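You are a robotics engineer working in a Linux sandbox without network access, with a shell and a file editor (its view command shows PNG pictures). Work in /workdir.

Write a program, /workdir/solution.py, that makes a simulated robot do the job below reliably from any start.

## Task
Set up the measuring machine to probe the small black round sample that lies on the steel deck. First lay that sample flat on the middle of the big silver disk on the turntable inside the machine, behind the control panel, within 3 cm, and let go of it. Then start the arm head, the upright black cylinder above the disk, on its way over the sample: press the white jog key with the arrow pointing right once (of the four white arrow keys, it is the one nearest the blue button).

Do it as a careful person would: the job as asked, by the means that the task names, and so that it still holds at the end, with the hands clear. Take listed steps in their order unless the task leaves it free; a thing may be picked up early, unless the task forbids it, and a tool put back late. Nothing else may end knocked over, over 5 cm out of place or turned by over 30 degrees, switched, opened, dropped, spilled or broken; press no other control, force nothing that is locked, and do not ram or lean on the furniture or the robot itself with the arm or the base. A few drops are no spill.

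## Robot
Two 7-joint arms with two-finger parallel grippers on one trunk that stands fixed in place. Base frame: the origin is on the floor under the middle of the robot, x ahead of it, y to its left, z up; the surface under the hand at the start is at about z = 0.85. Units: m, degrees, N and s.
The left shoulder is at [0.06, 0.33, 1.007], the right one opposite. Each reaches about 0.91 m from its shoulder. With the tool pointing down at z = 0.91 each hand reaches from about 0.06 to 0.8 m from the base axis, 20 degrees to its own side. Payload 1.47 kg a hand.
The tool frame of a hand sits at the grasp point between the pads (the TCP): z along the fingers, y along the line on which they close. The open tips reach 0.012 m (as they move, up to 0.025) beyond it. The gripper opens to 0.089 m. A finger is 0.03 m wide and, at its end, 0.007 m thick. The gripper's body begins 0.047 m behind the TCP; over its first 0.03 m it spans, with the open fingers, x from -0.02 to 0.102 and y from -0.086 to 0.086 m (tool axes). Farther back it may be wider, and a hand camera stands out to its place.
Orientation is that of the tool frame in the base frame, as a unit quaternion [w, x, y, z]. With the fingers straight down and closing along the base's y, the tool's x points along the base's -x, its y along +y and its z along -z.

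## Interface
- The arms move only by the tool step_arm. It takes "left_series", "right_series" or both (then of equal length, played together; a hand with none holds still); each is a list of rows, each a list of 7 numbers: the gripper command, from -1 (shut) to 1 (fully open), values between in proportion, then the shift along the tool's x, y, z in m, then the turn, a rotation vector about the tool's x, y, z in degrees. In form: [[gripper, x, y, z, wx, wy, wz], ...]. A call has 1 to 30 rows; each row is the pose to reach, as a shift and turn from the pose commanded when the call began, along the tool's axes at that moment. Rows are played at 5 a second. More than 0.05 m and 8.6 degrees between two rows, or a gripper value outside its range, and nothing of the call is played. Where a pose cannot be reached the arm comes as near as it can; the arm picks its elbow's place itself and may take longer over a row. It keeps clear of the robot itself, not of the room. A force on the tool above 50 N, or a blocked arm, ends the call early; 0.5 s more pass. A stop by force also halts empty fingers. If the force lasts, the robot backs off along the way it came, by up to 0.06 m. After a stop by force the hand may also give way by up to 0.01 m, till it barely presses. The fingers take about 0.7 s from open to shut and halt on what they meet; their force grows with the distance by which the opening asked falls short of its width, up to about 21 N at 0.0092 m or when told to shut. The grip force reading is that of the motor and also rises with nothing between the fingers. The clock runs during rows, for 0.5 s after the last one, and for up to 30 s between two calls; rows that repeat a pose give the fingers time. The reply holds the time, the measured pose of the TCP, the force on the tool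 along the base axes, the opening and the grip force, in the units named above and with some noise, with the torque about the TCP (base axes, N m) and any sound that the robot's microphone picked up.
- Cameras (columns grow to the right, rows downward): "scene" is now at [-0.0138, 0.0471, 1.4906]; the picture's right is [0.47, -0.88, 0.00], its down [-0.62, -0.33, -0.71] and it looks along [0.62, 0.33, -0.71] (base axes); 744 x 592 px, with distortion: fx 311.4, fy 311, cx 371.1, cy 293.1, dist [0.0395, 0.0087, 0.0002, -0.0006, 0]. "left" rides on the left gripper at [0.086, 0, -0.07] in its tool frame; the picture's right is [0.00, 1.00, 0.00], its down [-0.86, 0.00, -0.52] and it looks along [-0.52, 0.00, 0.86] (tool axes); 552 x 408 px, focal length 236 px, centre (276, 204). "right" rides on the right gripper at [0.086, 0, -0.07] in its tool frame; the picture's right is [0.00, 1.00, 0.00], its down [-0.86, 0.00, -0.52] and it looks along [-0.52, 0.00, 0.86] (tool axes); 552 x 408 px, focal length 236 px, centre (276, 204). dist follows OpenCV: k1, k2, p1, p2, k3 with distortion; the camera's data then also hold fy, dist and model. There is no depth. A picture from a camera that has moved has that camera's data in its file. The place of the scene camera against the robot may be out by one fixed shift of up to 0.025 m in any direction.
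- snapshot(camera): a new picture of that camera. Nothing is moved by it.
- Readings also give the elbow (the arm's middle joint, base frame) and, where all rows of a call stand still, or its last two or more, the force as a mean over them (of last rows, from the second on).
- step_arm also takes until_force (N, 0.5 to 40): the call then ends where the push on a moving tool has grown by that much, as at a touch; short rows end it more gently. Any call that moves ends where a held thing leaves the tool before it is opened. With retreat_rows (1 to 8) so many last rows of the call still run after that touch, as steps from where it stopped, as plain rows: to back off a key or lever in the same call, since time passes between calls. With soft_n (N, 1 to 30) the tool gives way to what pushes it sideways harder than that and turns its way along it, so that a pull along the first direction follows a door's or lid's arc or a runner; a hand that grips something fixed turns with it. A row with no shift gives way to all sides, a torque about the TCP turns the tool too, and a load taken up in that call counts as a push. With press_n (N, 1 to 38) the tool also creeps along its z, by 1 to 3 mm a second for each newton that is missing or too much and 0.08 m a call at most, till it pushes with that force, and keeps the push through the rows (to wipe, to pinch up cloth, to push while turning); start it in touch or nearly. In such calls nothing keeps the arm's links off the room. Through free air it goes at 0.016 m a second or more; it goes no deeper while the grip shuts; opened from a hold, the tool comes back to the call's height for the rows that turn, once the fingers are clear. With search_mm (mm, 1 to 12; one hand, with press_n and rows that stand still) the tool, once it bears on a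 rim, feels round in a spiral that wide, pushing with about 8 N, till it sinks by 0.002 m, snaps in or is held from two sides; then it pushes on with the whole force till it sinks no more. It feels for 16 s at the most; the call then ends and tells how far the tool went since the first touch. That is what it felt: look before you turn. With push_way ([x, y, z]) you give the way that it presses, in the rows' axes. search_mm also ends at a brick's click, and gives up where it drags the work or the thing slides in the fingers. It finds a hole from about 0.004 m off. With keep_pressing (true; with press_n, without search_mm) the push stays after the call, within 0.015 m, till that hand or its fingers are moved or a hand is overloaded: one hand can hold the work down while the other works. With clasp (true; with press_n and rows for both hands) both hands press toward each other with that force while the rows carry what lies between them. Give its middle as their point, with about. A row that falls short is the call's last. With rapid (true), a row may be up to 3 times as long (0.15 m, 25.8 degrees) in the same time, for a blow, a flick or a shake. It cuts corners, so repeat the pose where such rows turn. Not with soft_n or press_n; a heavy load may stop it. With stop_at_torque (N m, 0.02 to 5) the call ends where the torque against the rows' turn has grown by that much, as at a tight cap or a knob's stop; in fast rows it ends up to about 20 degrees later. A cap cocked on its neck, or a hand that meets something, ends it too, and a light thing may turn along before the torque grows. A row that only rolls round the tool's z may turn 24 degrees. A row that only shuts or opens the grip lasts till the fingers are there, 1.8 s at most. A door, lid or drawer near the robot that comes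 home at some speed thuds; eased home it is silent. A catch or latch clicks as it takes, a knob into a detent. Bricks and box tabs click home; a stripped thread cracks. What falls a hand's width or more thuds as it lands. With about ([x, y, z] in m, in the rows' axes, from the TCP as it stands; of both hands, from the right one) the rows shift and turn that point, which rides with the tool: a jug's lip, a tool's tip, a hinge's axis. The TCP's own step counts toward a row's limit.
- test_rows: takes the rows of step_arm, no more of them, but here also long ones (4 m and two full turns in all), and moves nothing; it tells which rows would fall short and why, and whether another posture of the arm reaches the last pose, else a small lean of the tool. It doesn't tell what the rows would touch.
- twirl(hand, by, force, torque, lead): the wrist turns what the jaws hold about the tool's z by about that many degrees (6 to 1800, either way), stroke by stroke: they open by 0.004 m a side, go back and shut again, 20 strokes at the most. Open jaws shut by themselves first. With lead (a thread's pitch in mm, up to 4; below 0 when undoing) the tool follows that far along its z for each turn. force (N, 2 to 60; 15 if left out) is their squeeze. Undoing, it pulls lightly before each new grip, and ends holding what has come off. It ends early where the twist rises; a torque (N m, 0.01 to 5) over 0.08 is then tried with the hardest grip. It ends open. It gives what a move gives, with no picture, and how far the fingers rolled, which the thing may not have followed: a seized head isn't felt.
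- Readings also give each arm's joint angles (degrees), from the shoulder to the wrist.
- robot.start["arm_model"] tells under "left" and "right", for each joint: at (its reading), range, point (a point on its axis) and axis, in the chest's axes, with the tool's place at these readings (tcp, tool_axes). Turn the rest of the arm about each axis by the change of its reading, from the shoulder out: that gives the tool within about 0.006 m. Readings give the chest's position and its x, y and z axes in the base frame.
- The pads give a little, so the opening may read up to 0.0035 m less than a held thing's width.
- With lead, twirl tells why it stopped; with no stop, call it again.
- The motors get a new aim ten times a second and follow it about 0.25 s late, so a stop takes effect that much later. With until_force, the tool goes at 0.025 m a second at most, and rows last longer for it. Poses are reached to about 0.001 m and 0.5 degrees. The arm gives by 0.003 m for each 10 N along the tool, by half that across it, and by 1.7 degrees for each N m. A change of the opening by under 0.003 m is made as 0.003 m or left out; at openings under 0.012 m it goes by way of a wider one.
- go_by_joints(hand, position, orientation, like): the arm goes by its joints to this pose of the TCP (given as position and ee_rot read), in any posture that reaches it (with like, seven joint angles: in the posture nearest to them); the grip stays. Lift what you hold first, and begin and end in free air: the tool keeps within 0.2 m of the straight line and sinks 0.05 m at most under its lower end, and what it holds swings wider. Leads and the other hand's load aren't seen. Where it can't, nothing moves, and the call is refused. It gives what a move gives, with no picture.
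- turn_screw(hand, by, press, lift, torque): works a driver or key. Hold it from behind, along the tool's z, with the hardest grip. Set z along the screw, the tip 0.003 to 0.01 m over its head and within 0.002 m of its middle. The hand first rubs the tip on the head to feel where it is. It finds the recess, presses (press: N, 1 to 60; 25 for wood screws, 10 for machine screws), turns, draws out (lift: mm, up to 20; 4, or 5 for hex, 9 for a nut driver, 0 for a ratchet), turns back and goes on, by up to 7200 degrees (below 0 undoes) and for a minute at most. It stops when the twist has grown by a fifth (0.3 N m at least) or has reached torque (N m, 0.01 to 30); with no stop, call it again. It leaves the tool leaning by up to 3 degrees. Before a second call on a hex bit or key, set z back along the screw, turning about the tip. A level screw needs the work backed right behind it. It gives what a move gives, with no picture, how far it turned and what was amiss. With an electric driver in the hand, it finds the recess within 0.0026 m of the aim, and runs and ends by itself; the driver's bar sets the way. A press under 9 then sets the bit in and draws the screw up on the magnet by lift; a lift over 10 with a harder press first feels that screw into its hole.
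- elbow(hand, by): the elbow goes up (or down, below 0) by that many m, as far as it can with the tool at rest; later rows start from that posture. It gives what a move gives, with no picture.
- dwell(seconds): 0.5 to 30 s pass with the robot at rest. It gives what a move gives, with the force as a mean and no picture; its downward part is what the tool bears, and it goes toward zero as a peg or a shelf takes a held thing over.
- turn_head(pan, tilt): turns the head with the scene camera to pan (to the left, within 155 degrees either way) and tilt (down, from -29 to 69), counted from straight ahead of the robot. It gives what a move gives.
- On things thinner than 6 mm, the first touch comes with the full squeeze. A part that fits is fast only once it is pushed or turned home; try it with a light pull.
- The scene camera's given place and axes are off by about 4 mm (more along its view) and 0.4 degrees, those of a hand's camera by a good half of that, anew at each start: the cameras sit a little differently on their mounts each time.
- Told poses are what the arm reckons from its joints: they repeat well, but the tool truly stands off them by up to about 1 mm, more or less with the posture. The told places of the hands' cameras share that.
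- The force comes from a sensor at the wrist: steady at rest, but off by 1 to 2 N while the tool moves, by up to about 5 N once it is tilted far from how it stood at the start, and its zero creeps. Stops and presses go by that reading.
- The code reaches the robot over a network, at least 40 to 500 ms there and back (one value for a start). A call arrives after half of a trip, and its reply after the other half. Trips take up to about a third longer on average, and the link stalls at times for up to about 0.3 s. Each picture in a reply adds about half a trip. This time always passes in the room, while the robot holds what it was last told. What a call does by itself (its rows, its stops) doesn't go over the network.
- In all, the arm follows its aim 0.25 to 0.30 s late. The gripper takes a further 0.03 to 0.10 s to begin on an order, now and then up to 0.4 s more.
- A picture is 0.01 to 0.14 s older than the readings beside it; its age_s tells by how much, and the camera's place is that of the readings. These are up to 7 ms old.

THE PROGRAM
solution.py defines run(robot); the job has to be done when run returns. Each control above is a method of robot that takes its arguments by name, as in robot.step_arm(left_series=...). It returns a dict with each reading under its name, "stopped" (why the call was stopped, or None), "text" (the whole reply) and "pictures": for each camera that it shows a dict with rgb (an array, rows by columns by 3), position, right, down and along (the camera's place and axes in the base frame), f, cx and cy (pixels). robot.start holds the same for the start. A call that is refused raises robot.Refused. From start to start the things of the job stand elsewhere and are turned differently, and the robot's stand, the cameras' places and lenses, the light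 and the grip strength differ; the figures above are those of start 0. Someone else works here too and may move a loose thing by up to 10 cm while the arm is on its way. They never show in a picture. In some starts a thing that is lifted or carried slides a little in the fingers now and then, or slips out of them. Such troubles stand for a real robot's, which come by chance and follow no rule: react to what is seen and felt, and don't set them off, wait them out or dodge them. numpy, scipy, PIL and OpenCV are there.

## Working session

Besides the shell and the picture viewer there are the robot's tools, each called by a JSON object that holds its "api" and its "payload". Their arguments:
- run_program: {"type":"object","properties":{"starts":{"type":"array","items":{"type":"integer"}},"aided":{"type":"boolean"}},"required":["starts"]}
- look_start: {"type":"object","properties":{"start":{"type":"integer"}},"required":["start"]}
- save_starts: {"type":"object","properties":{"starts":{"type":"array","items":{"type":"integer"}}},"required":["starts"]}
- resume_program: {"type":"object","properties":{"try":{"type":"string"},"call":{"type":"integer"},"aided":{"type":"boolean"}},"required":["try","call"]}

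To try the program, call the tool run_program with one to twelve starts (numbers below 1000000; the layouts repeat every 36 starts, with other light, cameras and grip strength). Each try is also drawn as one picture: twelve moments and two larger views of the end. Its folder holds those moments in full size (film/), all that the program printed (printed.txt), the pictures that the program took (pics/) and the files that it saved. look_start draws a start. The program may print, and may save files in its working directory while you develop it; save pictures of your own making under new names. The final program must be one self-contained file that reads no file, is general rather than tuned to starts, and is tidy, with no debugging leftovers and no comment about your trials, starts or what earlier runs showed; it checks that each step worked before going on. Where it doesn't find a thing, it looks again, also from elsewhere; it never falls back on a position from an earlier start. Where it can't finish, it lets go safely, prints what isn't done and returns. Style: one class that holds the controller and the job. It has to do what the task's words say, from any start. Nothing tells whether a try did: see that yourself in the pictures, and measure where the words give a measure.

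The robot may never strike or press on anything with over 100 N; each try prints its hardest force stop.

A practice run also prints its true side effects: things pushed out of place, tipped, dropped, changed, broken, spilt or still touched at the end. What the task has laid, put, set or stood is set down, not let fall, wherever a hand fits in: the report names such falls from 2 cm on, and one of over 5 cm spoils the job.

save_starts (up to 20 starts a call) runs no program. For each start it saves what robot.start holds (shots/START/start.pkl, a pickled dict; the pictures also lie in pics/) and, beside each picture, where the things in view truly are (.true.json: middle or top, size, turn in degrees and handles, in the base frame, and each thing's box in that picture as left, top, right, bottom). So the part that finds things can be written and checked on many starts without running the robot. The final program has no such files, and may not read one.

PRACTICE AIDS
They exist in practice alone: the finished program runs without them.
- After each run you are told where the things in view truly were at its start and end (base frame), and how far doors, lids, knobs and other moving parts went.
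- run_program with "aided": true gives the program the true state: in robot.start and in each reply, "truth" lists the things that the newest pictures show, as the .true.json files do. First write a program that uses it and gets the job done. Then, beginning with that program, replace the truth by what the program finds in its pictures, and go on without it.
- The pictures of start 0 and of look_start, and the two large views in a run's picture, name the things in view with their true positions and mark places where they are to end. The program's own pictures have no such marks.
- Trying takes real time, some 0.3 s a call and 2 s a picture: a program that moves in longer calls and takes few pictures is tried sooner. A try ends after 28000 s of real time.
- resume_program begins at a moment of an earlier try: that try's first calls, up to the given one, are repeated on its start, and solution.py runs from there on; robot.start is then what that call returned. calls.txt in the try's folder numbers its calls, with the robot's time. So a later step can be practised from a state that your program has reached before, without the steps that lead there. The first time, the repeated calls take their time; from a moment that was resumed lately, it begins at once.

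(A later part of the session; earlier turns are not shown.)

```bash
cd /workdir; ls; ls dev; wc -l dev/main.py; cat dev/main.py
```

```text
dev
pics
runs
shots
solution.py
start0
tab.py
base.py
e1.py
e2.py
e3.py
g1.py
g2.py
geo.py
k1.py
kin.py
ls.py
main.py
main_v1.py
mk.py
mont.py
r1.py
r2.py
r3.py
r4.py
t1.py
t2.py
t3.py
t4.py
t5.py
726 dev/main.py
"""Lay the black sample on the middle of the turntable's disk, then press the jog-right key once.

The left hand does the work and measures everything with its own camera. The disk lies so deep in
the machine that the hand reaches it only when it leans forward, so the sample has to be gripped
with that same lean to come down flat. Where there is no room to lean, the upright hand first sets
the sample down on an open spot of the deck. The sample is carried low; if it slides in the pads it
is set down and gripped anew, and if it is lost it is looked for and picked up again.
"""
import itertools

import cv2
import numpy as np
from scipy.spatial.distance import cdist
from scipy.spatial.transform import Rotation

UP = np.array([0.0, 0.0, 1.0])
LEVEL = np.array([1.0, 1.0, 0.0])

# The gripper. TIP_REACH: how far the tips stand beyond the TCP, against the opening.
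FULL_OPENING = 0.089
GRASP_OPENING = 0.062
FINGER_WIDTH = 0.029
TIP_REACH = ([0.0, 0.04, 0.055, 0.07, 0.089], [0.0245, 0.0242, 0.0218, 0.0186, 0.012])

# Round things are known by their rims: (radius, top, foot, sign). Top and foot count along the axis
# from the thing's reference point; the sign is +1 where the outside is brighter than the inside.
SAMPLE_RADIUS = 0.02
SAMPLE_HEIGHT = 0.014
RING_RADIUS = 0.191
SAMPLE_RIMS = [(SAMPLE_RADIUS, 0.0, -SAMPLE_HEIGHT, 1)]
STANDING_RIMS = [(SAMPLE_RADIUS, SAMPLE_HEIGHT / 2, -SAMPLE_HEIGHT / 2, 1)]
TURNTABLE_RIMS = [(0.15, 0.0, -0.003, -1), (0.154, -0.021, -0.021, 1), (RING_RADIUS, -0.019, -0.019, -1)]

# The machine's build. BUTTONS: hue range in degrees and distance to the right of the blue button.
# KEYS: where the keys and dials sit, ahead and to the right of the blue button.
BUTTONS = {"blue": (195, 240, 0.0), "green": (120, 175, 0.10), "yellow": (30, 60, 0.15)}
KEYS = np.array([(0, 0), (0, 0.05), (0, 0.10), (0, 0.15), (0.004, -0.063), (-0.014, -0.099), (0.025, -0.099),
                 (0.004, -0.135), (0.019, -0.197), (0.019, -0.293)])
PANEL_FRONT = 0.031     # before the blue button
BUTTON_HEIGHT = 0.01    # above the panel
KEY_HEIGHT = 0.038      # above the deck
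DISPLAY_HEIGHT = 0.065  # above the deck
STAGE_HEIGHT = 0.092    # above the deck: the plate under the turntable
CLAMP_HEIGHT = 0.012    # above the disk
FREE_RADIUS = 0.10      # this much of the disk is clear of the clamps
DECK_DEPTH = 0.22       # before the panel
NOMINAL_DECK = 0.85

# What a carried sample has to clear: (from this gap to the panel's front on, height above the deck).
TERRACES = [(0.018, KEY_HEIGHT), (-0.075, DISPLAY_HEIGHT), (-0.165, STAGE_HEIGHT)]

# The leaning hand needs this distance from its shoulder and from the panel's front.
LEAN_RADIUS = 0.42
LEAN_CLEARANCE = 0.055

CARRY_HEIGHT = 0.018
CENTRED = 0.02
SLIDE_SIGN = 0.0005     # the jaws close by more than this when the sample slides toward the tips


class ProbeSetup:
    """The controller and the job. A step that cannot be done raises RuntimeError."""

    def __init__(self, robot):
        self.robot = robot
        self.state = dict(robot.start)
        self.opening = {"left": FULL_OPENING, "right": FULL_OPENING}
        self.shoulder = np.array(self.state["chest position"]) + self.state["arm_model"]["left"]["point"][0]
        self.home = self.shoulder + [0.30, -0.11, 0.11]
        self.mount_error = np.zeros(3)
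        self.deck = NOMINAL_DECK
        self.blue = self.ahead = self.rightward = None
        self.disk = self.lean = None

    # ------------------------------------------------------------------ moving

    @staticmethod
    def attitude(lean, yaw):
        """Tool axes with the fingers leaning forward from straight down and the camera on the far side."""
        return Rotation.from_euler("xyz", [180, -lean, yaw], degrees=True).as_matrix()

    @staticmethod
    def leans(axes):
        return axes[2, 0] > 0.2

    @staticmethod
    def heading(vector):
        return np.degrees(np.arctan2(vector[1], vector[0]))

    def reaching(self, point):
        """The leaning attitude, turned the way from the shoulder to this point."""
        return self.attitude(self.lean, self.heading(point - self.shoulder))

    def pose(self, hand="left"):
        w, x, y, z = self.state[hand + "_ee_rot"]
        return np.array(self.state[hand + "_position"]), Rotation.from_quat([x, y, z, w]).as_matrix()

    def tip(self, axes, opening=2 * SAMPLE_RADIUS):
        """From the TCP to the lowest place between the finger tips: their corner, if the hand leans."""
        return axes @ [-FINGER_WIDTH / 2 if self.leans(axes) else 0.0, 0.0, np.interp(opening, *TIP_REACH)]

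    def foot(self):
        """Where the underside of a held sample is."""
        here, axes = self.pose()
        return here + self.tip(axes)

    def steps(self, waypoints, speed, hand="left"):
        """One pose for each row, on straight lines through the (position, axes) waypoints."""
        poses = [self.pose(hand)]
        for there, new_axes in waypoints:
            here, axes = poses[-1]
            turn = Rotation.from_matrix(axes.T @ new_axes).as_rotvec()
            count = int(max(np.linalg.norm(there - here) * 5 / speed, np.degrees(np.linalg.norm(turn)) / 7)) + 1
            poses += [(here + part * (there - here), axes @ Rotation.from_rotvec(part * turn).as_matrix())
                      for part in np.arange(1, count + 1) / count]
        return poses[1:]

    def rows(self, poses, hand="left"):
        origin, frame = self.pose(hand)
        return [[2 * self.opening[hand] / FULL_OPENING - 1, *(frame.T @ (position - origin)).tolist(),
                 *Rotation.from_matrix(frame.T @ axes).as_rotvec(degrees=True).tolist()] for position, axes in poses]

    def play(self, poses, hand="left", **options):
        reply = self.robot.step_arm(**{hand + "_series": self.rows(poses, hand)}, **options)
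        self.state.update(reply)
        return reply

    def follow(self, waypoints, speed, hand="left", **options):
        """Go through the waypoints. False if the move was stopped or fell short."""
        position, axes = waypoints[-1]
        for _ in range(2):
            poses = self.steps(waypoints, speed, hand)
            for first in range(0, len(poses), 30):
                if self.play(poses[first:first + 30], hand, **options)["stopped"]:
                    return False
            here, frame = self.pose(hand)
            miss = np.linalg.norm(here - position)
            if miss < 0.004 and Rotation.from_matrix(frame.T @ axes).magnitude() < 0.03:
                return True
            if miss > 0.03:
                return False
            waypoints = waypoints[-1:]
        return False

    def move(self, position, speed, **options):
        return self.follow([(position, self.pose()[1])], speed, **options)

    def go(self, position, axes, speed=0.18, **options):
        """A move through free air that has to arrive. The turntable is entered and left by its front."""
        waypoints, here = [(position, axes)], self.pose()[0]
        if self.over_turntable(here) != self.over_turntable(position):
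            inner = here if self.over_turntable(here) else position
            gate = self.gate() * LEVEL + max(inner[2], self.disk[2] + 0.06) * UP
            waypoints.insert(0, (gate, self.reaching(gate)))
        if not self.follow(waypoints, speed, **options):
            raise RuntimeError(f"the hand did not get to {np.round(position, 3)}")

    def rise(self, height):
        """Lift the hand straight up to at least this height."""
        here = self.pose()[0]
        if here[2] < height - 0.002:
            self.move(here * LEVEL + height * UP, speed=0.12)

    def feel_down(self, depth):
        """Lower the hand slowly. True if something stopped it within that depth."""
        return not self.move(self.pose()[0] - depth * UP, speed=0.012, until_force=3.0)

    def grip(self, opening):
        if opening != self.opening["left"]:
            self.opening["left"] = opening
            self.play([self.pose()] * 2)

    def holding(self):
        return self.opening["left"] == 0 and abs(self.state["left_finger_gap"] - 2 * SAMPLE_RADIUS) < 0.005

    def make_ready(self):
        """Put the right hand aside and bring the left one over the deck, its camera on the far side."""
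        aside = self.shoulder * [1, -1, 1] + [0.24, 0.03, 0.26]
        if not self.follow([(aside, self.attitude(0, 160))], 0.18, "right"):
            raise RuntimeError("the right hand did not get out of the way")
        x, y, z, w = Rotation.from_matrix(self.attitude(15, 0)).as_quat()
        self.state.update(self.robot.go_by_joints(
            hand="left", position=self.home.tolist(), orientation=[w, x, y, z], like=[20, -30, 0, 125, 0, 60, 20]))

    # ------------------------------------------------------------------ pictures

    def look(self):
        """A picture of the left hand, with its log brightness, in which edges weigh the same under any light."""
        view = dict(self.robot.snapshot(camera="left")["pictures"]["left"])
        view["position"] = view["position"] + self.pose()[1] @ self.mount_error
        grey = cv2.GaussianBlur(view["rgb"].astype(np.float32).mean(axis=2), (0, 0), 0.8)
        view["shade"] = np.log(grey + 0.1 * float(np.median(grey)) + 1)
        pixels = view["rgb"].reshape(-1, 3)[::7].astype(np.float32)
        white = np.median(pixels[pixels.sum(axis=1) >= np.median(pixels.sum(axis=1))], axis=0)
        view["colour"] = view["rgb"] / white
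        return view

    def look_from(self, position, lean, yaw=0.0):
        self.go(position, self.attitude(lean, yaw))
        return self.look()

    @staticmethod
    def read(view, points, layer="shade"):
        """A layer of the picture where these points (rows by columns by 3) appear; NaN outside it."""
        offset = points - view["position"]
        depth = np.maximum(offset @ view["along"], 1e-3)
        u = view["cx"] + view["f"] * (offset @ view["right"]) / depth
        v = view["cy"] + view["f"] * (offset @ view["down"]) / depth
        height, width = view[layer].shape[:2]
        u, v = np.clip(u, -1, width).astype(np.float32), np.clip(v, -1, height).astype(np.float32)
        return cv2.remap(view[layer], u, v, cv2.INTER_LINEAR, borderValue=(np.nan,) * 3)

    def calibrate_camera(self):
        """Measure how the camera sits on its mount, from the edges of the dark finger tips over the deck."""
        edges, outward = [], []
        for side, part in itertools.product((-1, 1), np.linspace(0, 1, 6)):
            corner = np.array([FINGER_WIDTH / 2, side * self.state["left_finger_gap"] / 2, TIP_REACH[1][-1]])
            edges += [corner + [0, side * (0.002 + 0.004 * part), 0], corner - [0.002 + 0.012 * part, 0, 0]]
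            outward += [[0.0006, 0, 0], [0, -side * 0.0006, 0]]
        moves = np.array(list(itertools.product(range(-6, 7), repeat=3)), float)
        for leftward in (0.0, -0.07, -0.14):
            view = self.look_from(self.home + [0, leftward, 0], 15)
            here, axes = self.pose()
            error = np.zeros(3)
            for size in (0.0012, 0.0003):
                errors = error + size * moves
                points = np.array(edges) - errors[:, None]
                outer, inner = (self.read(view, here + (points + way * np.array(outward)) @ axes.T) for way in (1, -1))
                scores = np.tanh(np.nan_to_num(outer - inner) / 0.6).mean(axis=1)
                error = errors[scores.argmax()]
            print("mount", (error * 1000).round(1), round(float(scores.max()), 2))  # DEV
            if scores.max() > 0.7:
                self.mount_error = error
                return

    @staticmethod
    def grid(centre, half, cell):
        """Points of a level square round the centre, rows along x and columns along y."""
        steps = np.arange(-round(half / cell), round(half / cell) + 1) * cell
        x, y = np.meshgrid(steps, steps, indexing="ij")
        return np.stack([x, y, 0 * x], axis=-1) + centre

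    @staticmethod
    def circle(count):
        angles = np.linspace(0, 2 * np.pi, count, endpoint=False)
        return np.stack([np.cos(angles), np.sin(angles), 0 * angles], axis=-1)

    @staticmethod
    def blobs(mask, points, least, most):
        """The middles of the mask's compact patches whose area in square metres is within these limits."""
        cell = points[1, 0, 0] - points[0, 0, 0]
        _, _, stats, middles = cv2.connectedComponentsWithStats(mask.astype(np.uint8))
        return [points[0, 0] + [row * cell, column * cell, 0.0]
                for (_, _, width, height, area), (column, row) in zip(stats[1:], middles[1:])
                if least < area * cell ** 2 < most and area > 0.25 * max(width, height) ** 2]

    @staticmethod
    def triangulate(views, points):
        """Where the lines from each camera through its point meet."""
        matrix, vector = np.zeros((3, 3)), np.zeros(3)
        for view, point in zip(views, points):
            ray = (point - view["position"]) / np.linalg.norm(point - view["position"])
            across = np.eye(3) - np.outer(ray, ray)
            matrix += across
            vector += across @ point
        return np.linalg.solve(matrix, vector)

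    def rim_votes(self, view, rims, centre, half, cell):
        """For each point of a level grid, how much of the rims would show if the thing stood there."""
        votes = 0.0
        for radius, top, foot, sign in rims:
            pad = int(radius / cell) + 3
            plan = self.read(view, self.grid(centre + (top + foot) / 2 * UP, (round(half / cell) + pad) * cell, cell))
            slopes = np.nan_to_num(np.gradient(cv2.GaussianBlur(plan, (0, 0), 0.8)))
            slopes /= np.hypot(*slopes) + 0.02
            x, y = np.mgrid[-pad:pad + 1, -pad:pad + 1]
            ring = np.maximum(0, 1.2 - np.abs(np.hypot(x, y) - radius / cell))
            for slope, outward in zip(slopes, (x, y)):
                kernel = sign * ring * outward / (ring.sum() * radius / cell)
                votes = votes + cv2.filter2D(slope, -1, kernel)[pad:-pad, pad:-pad]
        return votes / len(rims)

    def rim_scores(self, views, rims, centres, axis):
        """How well the rims' outlines match the pictures, up to 1, for each of the centres."""
        radial = Rotation.from_rotvec(np.arccos(axis[2]) * np.cross(UP, axis)).apply(self.circle(60))
        scores = []
        for view, (radius, top, foot, sign) in itertools.product(views, rims):
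            sight = view["position"] - centres.mean(axis=0) - radius * radial
            facing = axis if sight.mean(axis=0) @ axis > 0 else -axis
            wall_shows = np.sum(sight * radial, axis=1, keepdims=True) > 0
            edge = centres[:, None] + radius * radial + np.where(wall_shows, foot, top) * facing
< truncated lines 324-463 >
        return (centre, axis) if score > 0.85 else None

    def see_sample_below(self):
        """The sample on the deck or on the disk, whichever lies under the hand; or None."""
        surface = self.disk[2] if self.over_turntable(self.foot()) else self.deck
        return self.see_sample([self.look()], self.foot(), 0.12, [surface + SAMPLE_HEIGHT])

    def search_sample(self):
        """Look for the sample all along its way, first on the hand's side of the panel. Tips it flat if it stands."""
        rounds = [self.deck_views(), self.machine_views()]
        if self.gap_to_panel(self.foot()) < -0.12:
            rounds.reverse()
        self.rise(self.disk[2] + 0.06)
        self.grip(FULL_OPENING)
        for views in itertools.chain(*map(self.pairs, rounds)):
            sample = self.see_sample_anywhere(views)
            print("search", sample, self.last_score)  # DEV
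            if sample is not None:
                return sample
            standing = self.see_sample_on_edge(views)
            if standing is not None:
                print("edge", standing, self.last_score)  # DEV
                self.tip_over(*standing)
                return self.see_sample_below()
        raise RuntimeError("the sample was not found")

    def see_jog_key(self, view):
        """Of the four white keys with a black arrow, the one nearest the blue button; or None."""
        points = self.grid(self.blue, 0.2, 0.0005)
        plan = np.nan_to_num(self.read(view, points))
        paper = cv2.morphologyEx(plan, cv2.MORPH_CLOSE, np.ones((31, 31)))
        ink = cv2.morphologyEx((paper - plan > 0.45).astype(np.uint8), cv2.MORPH_OPEN, np.ones((5, 5)))
        collar = 0.0085 * self.circle(24)
        arrows = [spot for spot in self.blobs(ink, points, 2e-5, 1.2e-4)
                  if self.read(view, spot + collar[None]).min() > self.read(view, spot[None, None])[0, 0] + 0.45]
        for group in map(np.array, itertools.combinations(arrows, 4)):
            middle = group.mean(axis=0)
            group = group[np.argsort(np.linalg.norm(group - self.blue, axis=1))]
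            opposite = np.linalg.norm(group[0] + group[3] - 2 * middle) < 0.008
            key = group[0] - middle
            if opposite and 0.02 < key @ self.rightward < 0.05 and abs(key @ self.ahead) < 0.008:
                return group[0]
        return None

    # ------------------------------------------------------------------ the lie of the land

    def by_panel(self, ahead, rightward, up):
        """A point given from the blue button, along the panel's own axes."""
        return self.blue + ahead * self.ahead + rightward * self.rightward + up * UP

    def gap_to_panel(self, point):
        """How far a point lies in front of the panel's front face; below 0 behind it."""
        return (self.blue - point) @ self.ahead - PANEL_FRONT

    def off_centre(self, point):
        return np.linalg.norm((point - self.disk) * LEVEL)

    def on_panel(self, point):
        return TERRACES[-1][0] < self.gap_to_panel(point) < 0.01 and (point - self.blue) @ self.rightward < 0.2

    def over_turntable(self, point):
        return self.disk is not None and self.off_centre(point) < RING_RADIUS

    def gate(self):
        """The place before the turntable from which the hand passes in between the machine's two heads."""
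        inward = (self.disk - self.shoulder) * LEVEL
        return self.disk - (RING_RADIUS + 0.035) * inward / np.linalg.norm(inward)

    def terrain(self, point):
        """The top of whatever a sample or the finger tips could meet at this place."""
        if self.off_centre(point) < RING_RADIUS + 0.04:
            return self.disk[2] + (CLAMP_HEIGHT if self.off_centre(point) > FREE_RADIUS else 0.0)
        gap = self.gap_to_panel(point)
        return self.deck + max((height for limit, height in TERRACES if gap < limit), default=0.0)

    def could_lie(self, sample):
        """Whether a sample with its top here would rest on the turntable, the panel, the stage or the deck."""
        height, gap = sample[2] - SAMPLE_HEIGHT - self.deck, self.gap_to_panel(sample)
        if self.over_turntable(sample):
            return abs(self.deck + height - self.disk[2]) < 0.025
        if self.on_panel(sample):
            return 0.02 < height < DISPLAY_HEIGHT and (sample - self.blue) @ self.rightward > -0.16
        if gap < TERRACES[-1][0]:
            before_disk = gap > self.gap_to_panel(self.disk) and abs((sample - self.disk) @ self.rightward) < 0.16
            return before_disk and abs(height - STAGE_HEIGHT) < 0.01
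        return gap < DECK_DEPTH and abs(height) < 0.01

    def keys_below(self, point):
        """Whether a key could lie under the upright fingers as they close here."""
        offsets = np.abs(KEYS - np.array([self.ahead, self.rightward]) @ (point - self.blue))
        return (offsets < [0.028, 0.05]).all(axis=1).any()

    def room_to_lean(self, sample):
        if sample[2] > self.deck + STAGE_HEIGHT:
            return True
        return (np.linalg.norm((sample - self.shoulder) * LEVEL) > LEAN_RADIUS
                and self.gap_to_panel(sample) > LEAN_CLEARANCE)

    def can_rest(self, point):
        """Whether the deck or the free part of the disk lies under this place."""
        return self.gap_to_panel(point) > 0.025 or self.off_centre(point) < FREE_RADIUS

    def open_spot(self):
        """The nearest place along the panel's front where the hand has ample room to lean."""
        spot = self.by_panel(-PANEL_FRONT - LEAN_CLEARANCE - 0.025, -0.1, -KEY_HEIGHT)
        while np.linalg.norm((spot - self.shoulder) * LEVEL) < LEAN_RADIUS + 0.04:
            spot = spot + 0.005 * self.rightward
        return spot

    def route(self, goal):
        """Places for the held sample, straight up and on to the goal, just above whatever lies below."""
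        corners = [self.foot() * LEVEL, goal * LEVEL]
        if self.over_turntable(corners[0]) != self.over_turntable(goal):
            corners.insert(1, self.gate() * LEVEL)
        places = np.vstack([np.linspace(a, b, int(np.linalg.norm(b - a) / 0.005) + 2)
                            for a, b in zip(corners, corners[1:])])
        tops = np.array([self.terrain(place) for place in places])
        places[:, 2] = (tops - cdist(places, places)).max(axis=1) + CARRY_HEIGHT
        return [*places[:-1:6], places[-1]]

    # ------------------------------------------------------------------ handling the sample

    def hover_over(self, sample):
        """Follow the sample till it lies right under the open fingers. Gives its place, or None."""
        self.grip(GRASP_OPENING)
        for _ in range(6):
            axes = self.reaching(sample) if self.room_to_lean(sample) else self.attitude(0, self.heading(self.ahead))
            hover = sample - self.tip(axes) + 0.04 * UP
            gap = self.gap_to_panel(sample)
            if not self.leans(axes) and 0 < gap < 0.07:
                hover += (0.07 - gap) * (0.5 * UP - self.ahead)
            if self.over_turntable(sample):
                self.go(hover, axes, until_force=8.0)
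            else:
                if np.linalg.norm((self.pose()[0] - hover) * LEVEL) > 0.03:
                    above = hover + (0.04 if gap > 0 else 0.08) * UP
                    self.rise(above[2])
                    self.go(above, axes)
                self.go(hover, axes)
            seen = self.see_sample([self.look()], sample, 0.12, [sample[2]])
            print("hover", seen, round(float(self.last_score), 2), self.state["time_s"])  # DEV
            if seen is None or np.linalg.norm(seen - sample) < 0.008:
                return seen
            sample = seen
        return None

    def pick(self, sample):
        """Grip the sample as low as what lies under it allows. True if it is between the pads."""
        axes = self.pose()[1]
        aims = (sample + shift * self.ahead for shift in (0.0, 0.003, 0.006, 0.009))
        aim = next((aim for aim in aims if not self.keys_below(aim)), sample)
        if not self.move(aim - self.tip(axes) + 0.012 * UP, speed=0.08, until_force=6.0):
            return False
        if self.keys_below(aim):
            floor = self.deck + KEY_HEIGHT + 0.001
        else:
            touched = self.feel_down(0.04)
            floor = self.pose()[0][2] + self.tip(axes, GRASP_OPENING)[2]
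            if not touched or floor > sample[2] - 0.002:
                return False
            if abs(floor - self.deck) < 0.005:
                self.deck = floor
        seen = self.see_sample([self.look()], sample, 0.04, [floor + SAMPLE_HEIGHT]) if self.leans(axes) else None
        print("floor", round(floor, 4), seen, round(float(self.last_score), 2))  # DEV
        if seen is not None:
            if np.linalg.norm((seen - sample) * LEVEL) > 0.008:
                return False
            aim = seen
        self.move(aim * LEVEL + (floor + 0.001) * UP - self.tip(axes), speed=0.03)
        self.grip(0.0)
        return self.holding()

    def tip_over(self, centre, axis):
        """Push a sample that stands on its edge over with the shut fingers, toward the middle of the deck."""
        if (axis @ self.ahead) * (self.gap_to_panel(centre) - DECK_DEPTH / 2) < 0:
            axis = -axis
        axes = self.attitude(0, (self.heading(axis) + 45) % 90 - 45)
        start = centre - 0.03 * axis + 0.012 * UP
        if self.keys_below(start):
            raise RuntimeError("the sample stands on its edge, too near the keys")
        start = start - self.tip(axes, 0.0)
        self.grip(0.0)
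        self.go(start + 0.06 * UP, axes)
        self.go(start, axes, until_force=6.0)
        self.move(start + 0.042 * axis, speed=0.02, until_force=6.0)
        self.rise(start[2] + 0.06)
        self.grip(GRASP_OPENING)

    def carry(self, goal):
        """Take the sample toward the goal. Ends early if it is lost, or if it has slid with far still to go."""
        axes, gripped = self.pose()[1], self.state["left_finger_gap"]
        places, leg = self.route(goal), []
        for number, place in enumerate(places):
            axes = self.reaching(place) if self.leans(axes) else axes
            leg.append((place - self.tip(axes), axes))
            to_go = len(places) - 1 - number
            if to_go == 0 or (to_go >= 4 and number % 4 == 0 and self.can_rest(place)):
                arrived = self.follow(leg, speed=0.23 if number else 0.08)
                print("leg", self.foot().round(3), gripped, self.state["left_finger_gap"], self.state["time_s"])  # DEV
                if self.holding() and not arrived:
                    raise RuntimeError("the way was blocked")
                if self.state["left_finger_gap"] < gripped - SLIDE_SIGN:
                    return
                leg = []

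    def let_go(self):
        """Lower a held sample till it rests, open the fingers and lift them clear. True if it was set down so."""
        if self.holding() and not self.feel_down(0.07):
            raise RuntimeError("nothing was felt under the sample")
        set_down = self.holding()
        self.grip(GRASP_OPENING)
        self.move(self.pose()[0] + 0.035 * UP, speed=0.08)
        return set_down

    # ------------------------------------------------------------------ the job

    def lay_sample(self):
        self.make_ready()
        self.calibrate_camera()
        views = self.find_panel()
        self.find_disk()
        sample = self.see_sample_anywhere(views)
        print(self.blue, self.disk, self.lean, sample, round(float(self.last_score), 2))  # DEV
        for _ in range(12):
            if sample is None:
                sample = self.search_sample()
            if sample is not None:
                sample = self.hover_over(sample)
            if sample is None:
                continue
            if self.pick(sample):
                self.carry(self.disk if self.leans(self.pose()[1]) else self.open_spot())
            set_down = self.let_go()
            sample = self.see_sample_below()
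            print("down", set_down, sample, round(float(self.last_score), 2))  # DEV
            if set_down and self.over_turntable(self.foot()):
                afar = self.see_sample([next(self.machine_views())], self.disk, 0.15, [self.disk[2] + SAMPLE_HEIGHT])
                print("far", afar, round(float(self.last_score), 2))  # DEV
                sample = sample if afar is None else afar
                if sample is not None and self.off_centre(sample) < CENTRED:
                    return
        raise RuntimeError("the sample did not get onto the middle of the disk")

    def press_key(self):
        """Press once with the shut fingers. A new try follows only if no click came and the display is unchanged."""
        yaw = self.heading(self.ahead)
        axes = self.attitude(0, yaw)
        self.grip(0.0)
        for offset in ((-0.03, -0.08, 0.10), (-0.04, -0.04, 0.13), (-0.02, -0.12, 0.08), (-0.05, -0.08, 0.11)):
            before = self.look_from(self.by_panel(*offset), 15, yaw)
            key = self.see_jog_key(before)
            if key is None:
                continue
            on_key = key - self.tip(axes, 0.0)
            self.go(on_key + 0.04 * UP, axes)
            self.go(on_key + 0.012 * UP, axes, speed=0.06)
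            poses = self.steps([(on_key - 0.008 * UP, axes)], speed=0.008)
            poses += [(poses[-1][0] + back * UP, axes) for back in (0.008, 0.016)]
            heard = self.play(poses, until_force=5.0, retreat_rows=2).get("heard")
            self.rise(on_key[2] + 0.04)
            after = self.look_from(self.by_panel(*offset), 15, yaw)
            newly_lit = after["shade"] - cv2.dilate(before["shade"], np.ones((3, 3))) > 0.6
            print("key", key, heard, newly_lit.sum())  # DEV
            if "click" in str(heard) or newly_lit.sum() > 20:
                return
        raise RuntimeError("the key was not found or did not answer")

    def withdraw(self):
        """Set down what may still be held, and take the hand clear of the machine."""
        if self.holding():
            if not self.can_rest(self.foot()):
                self.carry(self.open_spot())
            self.let_go()
        if self.disk is not None:
            self.rise(self.disk[2] + 0.06)
            self.go(self.home, self.attitude(15, 0))
        self.grip(FULL_OPENING)

    def run(self):
        left_to_do = ["lay the sample on the middle of the disk", "press the jog-right key"]
        try:
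            for step in (self.lay_sample, self.press_key):
                step()
                left_to_do.pop(0)
        except (RuntimeError, self.robot.Refused) as trouble:
            print(f"Not done: {'; '.join(left_to_do)} ({trouble}).")
        try:
            self.withdraw()
        except (RuntimeError, self.robot.Refused) as trouble:
            print(f"Not done: take the hand clear ({trouble}).")


def run(robot):
    np.set_printoptions(precision=4, suppress=True)  # DEV
    ProbeSetup(robot).run()
```

```bash
cd /workdir; sed -n 285,440p dev/main.py
```

```text
        radial = Rotation.from_rotvec(np.arccos(axis[2]) * np.cross(UP, axis)).apply(self.circle(60))
        scores = []
        for view, (radius, top, foot, sign) in itertools.product(views, rims):
            sight = view["position"] - centres.mean(axis=0) - radius * radial
            facing = axis if sight.mean(axis=0) @ axis > 0 else -axis
            wall_shows = np.sum(sight * radial, axis=1, keepdims=True) > 0
            edge = centres[:, None] + radius * radial + np.where(wall_shows, foot, top) * facing
            outward = np.cross(np.cross(facing, radial), sight)
            step = 1.3 / view["f"] * outward * (np.linalg.norm(sight, axis=1) / np.linalg.norm(outward, axis=1))[:, None]
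            contrast = self.read(view, edge + step) - self.read(view, edge - step)
            scores.append(np.nan_to_num(np.tanh(sign * contrast / 0.15)).mean(axis=1))
        return np.mean(scores, axis=0)

    def fit_rims(self, views, rims, centre, axis, keep_height):
        """Climb from a rough centre to the best one nearby. Gives that and its score."""
        heights = [0] if keep_height else [-1, 0, 1]
        moves = np.array(list(itertools.product(range(-2, 3), range(-2, 3), heights)), float)
        for size in (0.003, 0.002, 0.001, 0.001, 0.001, 0.0005, 0.0005):
            centres = centre + size * moves * [1, 1, 2]
            scores = self.rim_scores(views, rims, centres, axis)
            centre = centres[scores.argmax()]
        return centre, scores.max()

    def find_round(self, views, rims, around, half, heights, cell, plausible=lambda centre: True, axis=UP):
        """The best match for a round thing, level or on edge, within a square: its reference point and score."""
        peaks = []
        for height in heights:
            centre = around * LEVEL + height * UP
            votes = np.mean([self.rim_votes(view, rims, centre, half, cell) for view in views], axis=0)
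            summit = (votes >= cv2.dilate(votes, np.ones((9, 9)))) & (votes > 0.1)
            peaks += zip(votes[summit], self.grid(centre, half, cell)[summit])
        peaks.sort(key=lambda peak: -peak[0])
        rough = itertools.islice(filter(plausible, (centre for _, centre in peaks)), 12)
        fits = [self.fit_rims(views, rims, centre, axis, len(heights) == 1) for centre in rough]
        return max((fit for fit in fits if plausible(fit[0])), key=lambda fit: fit[1], default=(None, 0.0))

    # ------------------------------------------------------------------ finding things

    def see_buttons(self, view):
        """The blue, green and yellow buttons in their row, as seen on the keys' level; or None."""
        points = self.grid(view["position"] * LEVEL + (self.deck + KEY_HEIGHT) * UP, 0.4, 0.0015)
        plan = cv2.GaussianBlur(np.nan_to_num(self.read(view, points, "colour")), (0, 0), 1.0)
        hue, saturation, value = cv2.split(cv2.cvtColor(plan, cv2.COLOR_RGB2HSV))
        coloured = (saturation > 0.28) & (value > 0.35)
        spots = [self.blobs(coloured & (hue > low) & (hue < high), points, 1.5e-4, 9e-4)
                 for low, high, _ in BUTTONS.values()]
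        places = np.array([place for _, _, place in BUTTONS.values()])
        for row in map(np.array, itertools.product(*spots)):
            span = row[-1] - row[0]
            straight = row[0] + np.outer(places / places[-1], span)
            if abs(np.linalg.norm(span) / places[-1] - 1) < 0.25 and np.abs(row - straight).max() < 0.005:
                return row
        return None

    def find_panel(self):
        """Measure the panel's place and turn from two sides. Gives the views, which also show the deck."""
        views, rows = [], []
        for forward, leftward in ((0.0, 0.0), (0.0, -0.14), (0.08, -0.07), (0.06, 0.16), (0.04, -0.28)):
            view = self.look_from(self.home + [forward, leftward, 0.0], 15)
            row = self.see_buttons(view)
            if row is not None:
                views.append(view)
                rows.append(row)
            if len(views) >= 2:
                blue, _, yellow = (self.triangulate(views[-2:], points) for points in zip(*rows[-2:]))
                span = (yellow - blue) * LEVEL
                if abs(np.linalg.norm(span) - BUTTONS["yellow"][2]) < 0.008:
                    self.blue, self.rightward = blue + BUTTON_HEIGHT / 2 * UP, span / np.linalg.norm(span)
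                    self.ahead = np.cross(UP, self.rightward)
                    self.deck = self.blue[2] - KEY_HEIGHT
                    return views[-2:]
        raise RuntimeError("the control panel was not found")

    def machine_views(self):
        """Pictures of the turntable from over the panel's back, one at a time."""
        for offset in ((0.20, -0.09, 0.28), (0.10, 0.02, 0.31), (0.12, -0.17, 0.30), (0.18, 0.04, 0.34)):
            position = self.by_panel(*offset)
            yield self.look_from(position, 57, self.heading(position - self.shoulder) / 2)

    def deck_views(self):
        """Pictures of the deck and the panel's top, one at a time."""
        for ahead, rightward in ((-0.1, 0.12), (-0.1, 0), (-0.12, -0.12), (-0.12, -0.26), (-0.2, 0.1), (-0.16, 0.26)):
            yield self.look_from(self.by_panel(ahead, rightward, 0.22), 15)

    @staticmethod
    def pairs(views):
        """Each picture together with the one before it."""
        last = next(views)
        for view in views:
            yield [last, view]
            last = view

    def find_disk(self):
        """Measure the middle of the disk's top, and choose the least lean that reaches it."""
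        heights = self.deck + np.arange(0.06, 0.24, 0.006)
        for views in self.pairs(self.machine_views()):
            disk, score = self.find_round(views, TURNTABLE_RIMS, self.by_panel(0.4, 0, 0), 0.25, heights, 0.003)
            if score > 0.35:
                break
        else:
            raise RuntimeError("the disk was not found")
        for self.lean in (45, 50, 55):
            axes = self.reaching(disk)
            poses = self.steps([(disk - self.tip(axes) + 0.055 * UP, axes)], speed=0.2)
            if "fall short" not in self.robot.test_rows(left_series=self.rows(poses))["text"]:
                self.disk = disk
                return
        raise RuntimeError("the disk is out of reach")

    def see_sample(self, views, around, half, heights):
        """The middle of the sample's top: a plain, dark grey round of the right size; or None."""
        face = self.grid(np.zeros(3), 0.014, 0.001)
        inside = np.linalg.norm(face, axis=-1) < 0.014
        plane = face[inside] + UP
        flatten = np.linalg.pinv(plane)
        limits = [np.percentile(view["shade"], 75) - 0.3 for view in views]

        def plausible(centre):
            for view, limit in zip(views, limits):
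                shade = cv2.GaussianBlur(self.read(view, centre + face), (0, 0), 1.5)[inside]
                pattern = shade - plane @ (flatten @ shade)
                red, _, blue = self.read(view, centre + face, "colour")[inside].mean(axis=0)
                if not (pattern.std() < 0.1 and shade.mean() < limit and red < blue + 0.06):
                    return False
            return self.could_lie(centre)

        centre, score = self.find_round(views, SAMPLE_RIMS, around, half, heights, 0.002, plausible)
        self.last_score = score  # DEV
        # On the panel a part of the outline is lost against the dark keys and the display.
        return centre if score > 0.65 or (score > 0.5 and self.on_panel(centre)) else None

    def see_sample_anywhere(self, views):
        """The sample at any height, in two pictures; or None. Near a known surface it is taken to lie on that."""
        around = np.mean([view["position"] + 0.3 * view["along"] for view in views], axis=0)
        sample = self.see_sample(views, around, 0.3, np.arange(self.deck + 0.008, self.disk[2] + 0.03, 0.006))
        for surface in (self.deck, self.deck + STAGE_HEIGHT, self.disk[2]):
            if sample is not None and abs(sample[2] - SAMPLE_HEIGHT - surface) < 0.009:
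                sample[2] = surface + SAMPLE_HEIGHT
        return sample

    def see_sample_on_edge(self, views):
        """The middle and the axis of a sample that stands on the deck like a wheel; or None."""
        fits = [(*self.find_round(views, STANDING_RIMS, views[0]["position"], 0.3, [self.deck + SAMPLE_RADIUS], 0.002,
                                  lambda centre: 0.005 < self.gap_to_panel(centre) < DECK_DEPTH, axis), axis)
                for axis in self.circle(32)[:16]]
        centre, score, axis = max(fits, key=lambda fit: fit[1])
        self.last_score = score  # DEV
        return (centre, axis) if score > 0.85 else None

    def see_sample_below(self):
        """The sample on the deck or on the disk, whichever lies under the hand; or None."""
        surface = self.disk[2] if self.over_turntable(self.foot()) else self.deck
        return self.see_sample([self.look()], self.foot(), 0.12, [surface + SAMPLE_HEIGHT])

    def search_sample(self):
        """Look for the sample all along its way, first on the hand's side of the panel. Tips it flat if it stands."""
```

```bash
cd /workdir; cat dev/r4.py; cat dev/mk.py; ls runs; cat dev/t5.py; cat dev/ls.py
```

```text
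import random
class H(ProbeSetup):
    dropped=False
    def carry(self,goal):
        if self.dropped or not self.leans(self.pose()[1]): return super().carry(goal)
        self.dropped=True
        X=random.SystemRandom().choice(DROPS)
        P=self.route(goal);self.follow([(P[0]-self.tip(self.pose()[1]),self.pose()[1])],0.08)
        if not self.holding(): self.dropped=False;return
        k=int(np.argmin([abs(p[0]-X) for p in P]));P=P[1:k+2]
        rows=self.rows([(p-self.tip(self.reaching(p)),self.reaching(p)) for p in P])
        for r in rows[-2:]: r[0]=0.4
        o=self.robot.step_arm(left_series=rows);self.state.update(o)
        self.play([self.pose()]*3)
        self.robot.dwell(seconds=1.0)
        print('DROP',X,P[-2].round(3),o.get('heard'),o['stopped'])
        self.tr()
    def tr(self):
        o=self.robot.snapshot(camera='scene');tr=o['truth'];tr=tr['things'] if isinstance(tr,dict) else tr
        print('TRUE',[(t['centre'],t['tilt']) for t in tr if 'graphite' in t['name']])
    def pick(self,sample):
        if self.dropped:self.tr()
        return super().pick(sample)
def run(robot):
    np.set_printoptions(precision=4, suppress=True)
    H(robot).run()
import sys,pickle
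D={}
for a in sys.argv[1:]:
    s,x=a.split(':');st=pickle.load(open(f'/workdir/shots/{s}/start.pkl','rb'));D[tuple(float(v) for v in st['left_position'])]=float(x)
h=open('/workdir/dev/r4.py').read().replace("X=random.SystemRandom().choice(DROPS)","X=DROPS[min(DROPS,key=lambda k:np.linalg.norm(np.array(k)-self.robot.start['left_position']))]")
open('/workdir/solution.py','w').write(open('/workdir/dev/main.py').read()+f'\nDROPS={D!r}\n'+h)
print(D)
003_start0
004_start0
005_start0
005_start10
005_start7
006_start1
006_start2
006_start3
006_start4
007_start1
008_start1
009_start1
009_start5
009_start6
010_start1
011_start7
012_start3
012_start4
013_start0
013_start3
013_start4
013_start7
014_start0
014_start10
014_start3
014_start4
014_start7
import sys,re;sys.path.insert(0,'/workdir/dev')
from t4 import *
def run(name,dy=0):
    J=new(dy);m=re.search(r'mount \[(.*?)\]',open(f'/workdir/runs/{name}/printed.txt').read());J.mount_error=np.array(m.group(1).split(),float)/1000
    return J,lambda n:prep(J,load(f'/workdir/runs/{name}/pics/{n:03d}_left.png'))
if __name__=='__main__':
  for name,prs in [('013_start7',[(7,9),(12,15),(72,75),(75,77),(77,80),(80,82),(82,85),(88,90),(90,93),(93,95)]),('013_start3',[(7,10),(12,15),(58,61),(61,63),(63,66),(68,71)]),('013_start4',[(7,9),(12,14),(56,58),(58,61),(61,63)]),('009_start5',[(7,9),(12,14),(52,54),(90,92),(100,102)])]:
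    J,g=run(name)
    for a,b in prs:
        V=[g(a),g(b)];t=time.time();r=J.see_sample_anywhere(V);s1=J.last_score;e=J.see_sample_on_edge(V)
        print(name,a,b,r,round(float(s1),2),'| edge',e,round(float(J.last_score),2),round(time.time()-t,1))
    V=[g(prs[1][0]),g(prs[1][1])];print(J.find_round(V,S.TURNTABLE_RIMS,J.by_panel(.4,0,0),.25,.85+np.arange(0.06,0.24,0.006),0.003))
import sys,glob,json,numpy as np
for f in sorted(glob.glob(f'/workdir/runs/{sys.argv[1]}/pics/*left.json')):
    print(f[-13:-10],np.round(json.load(open(f))['position'],2).tolist(),end='; ')
print()
```

```bash
cd /workdir; cp dev/main.py solution.py; python3 -m py_compile solution.py && echo ok
```

```text
ok
```

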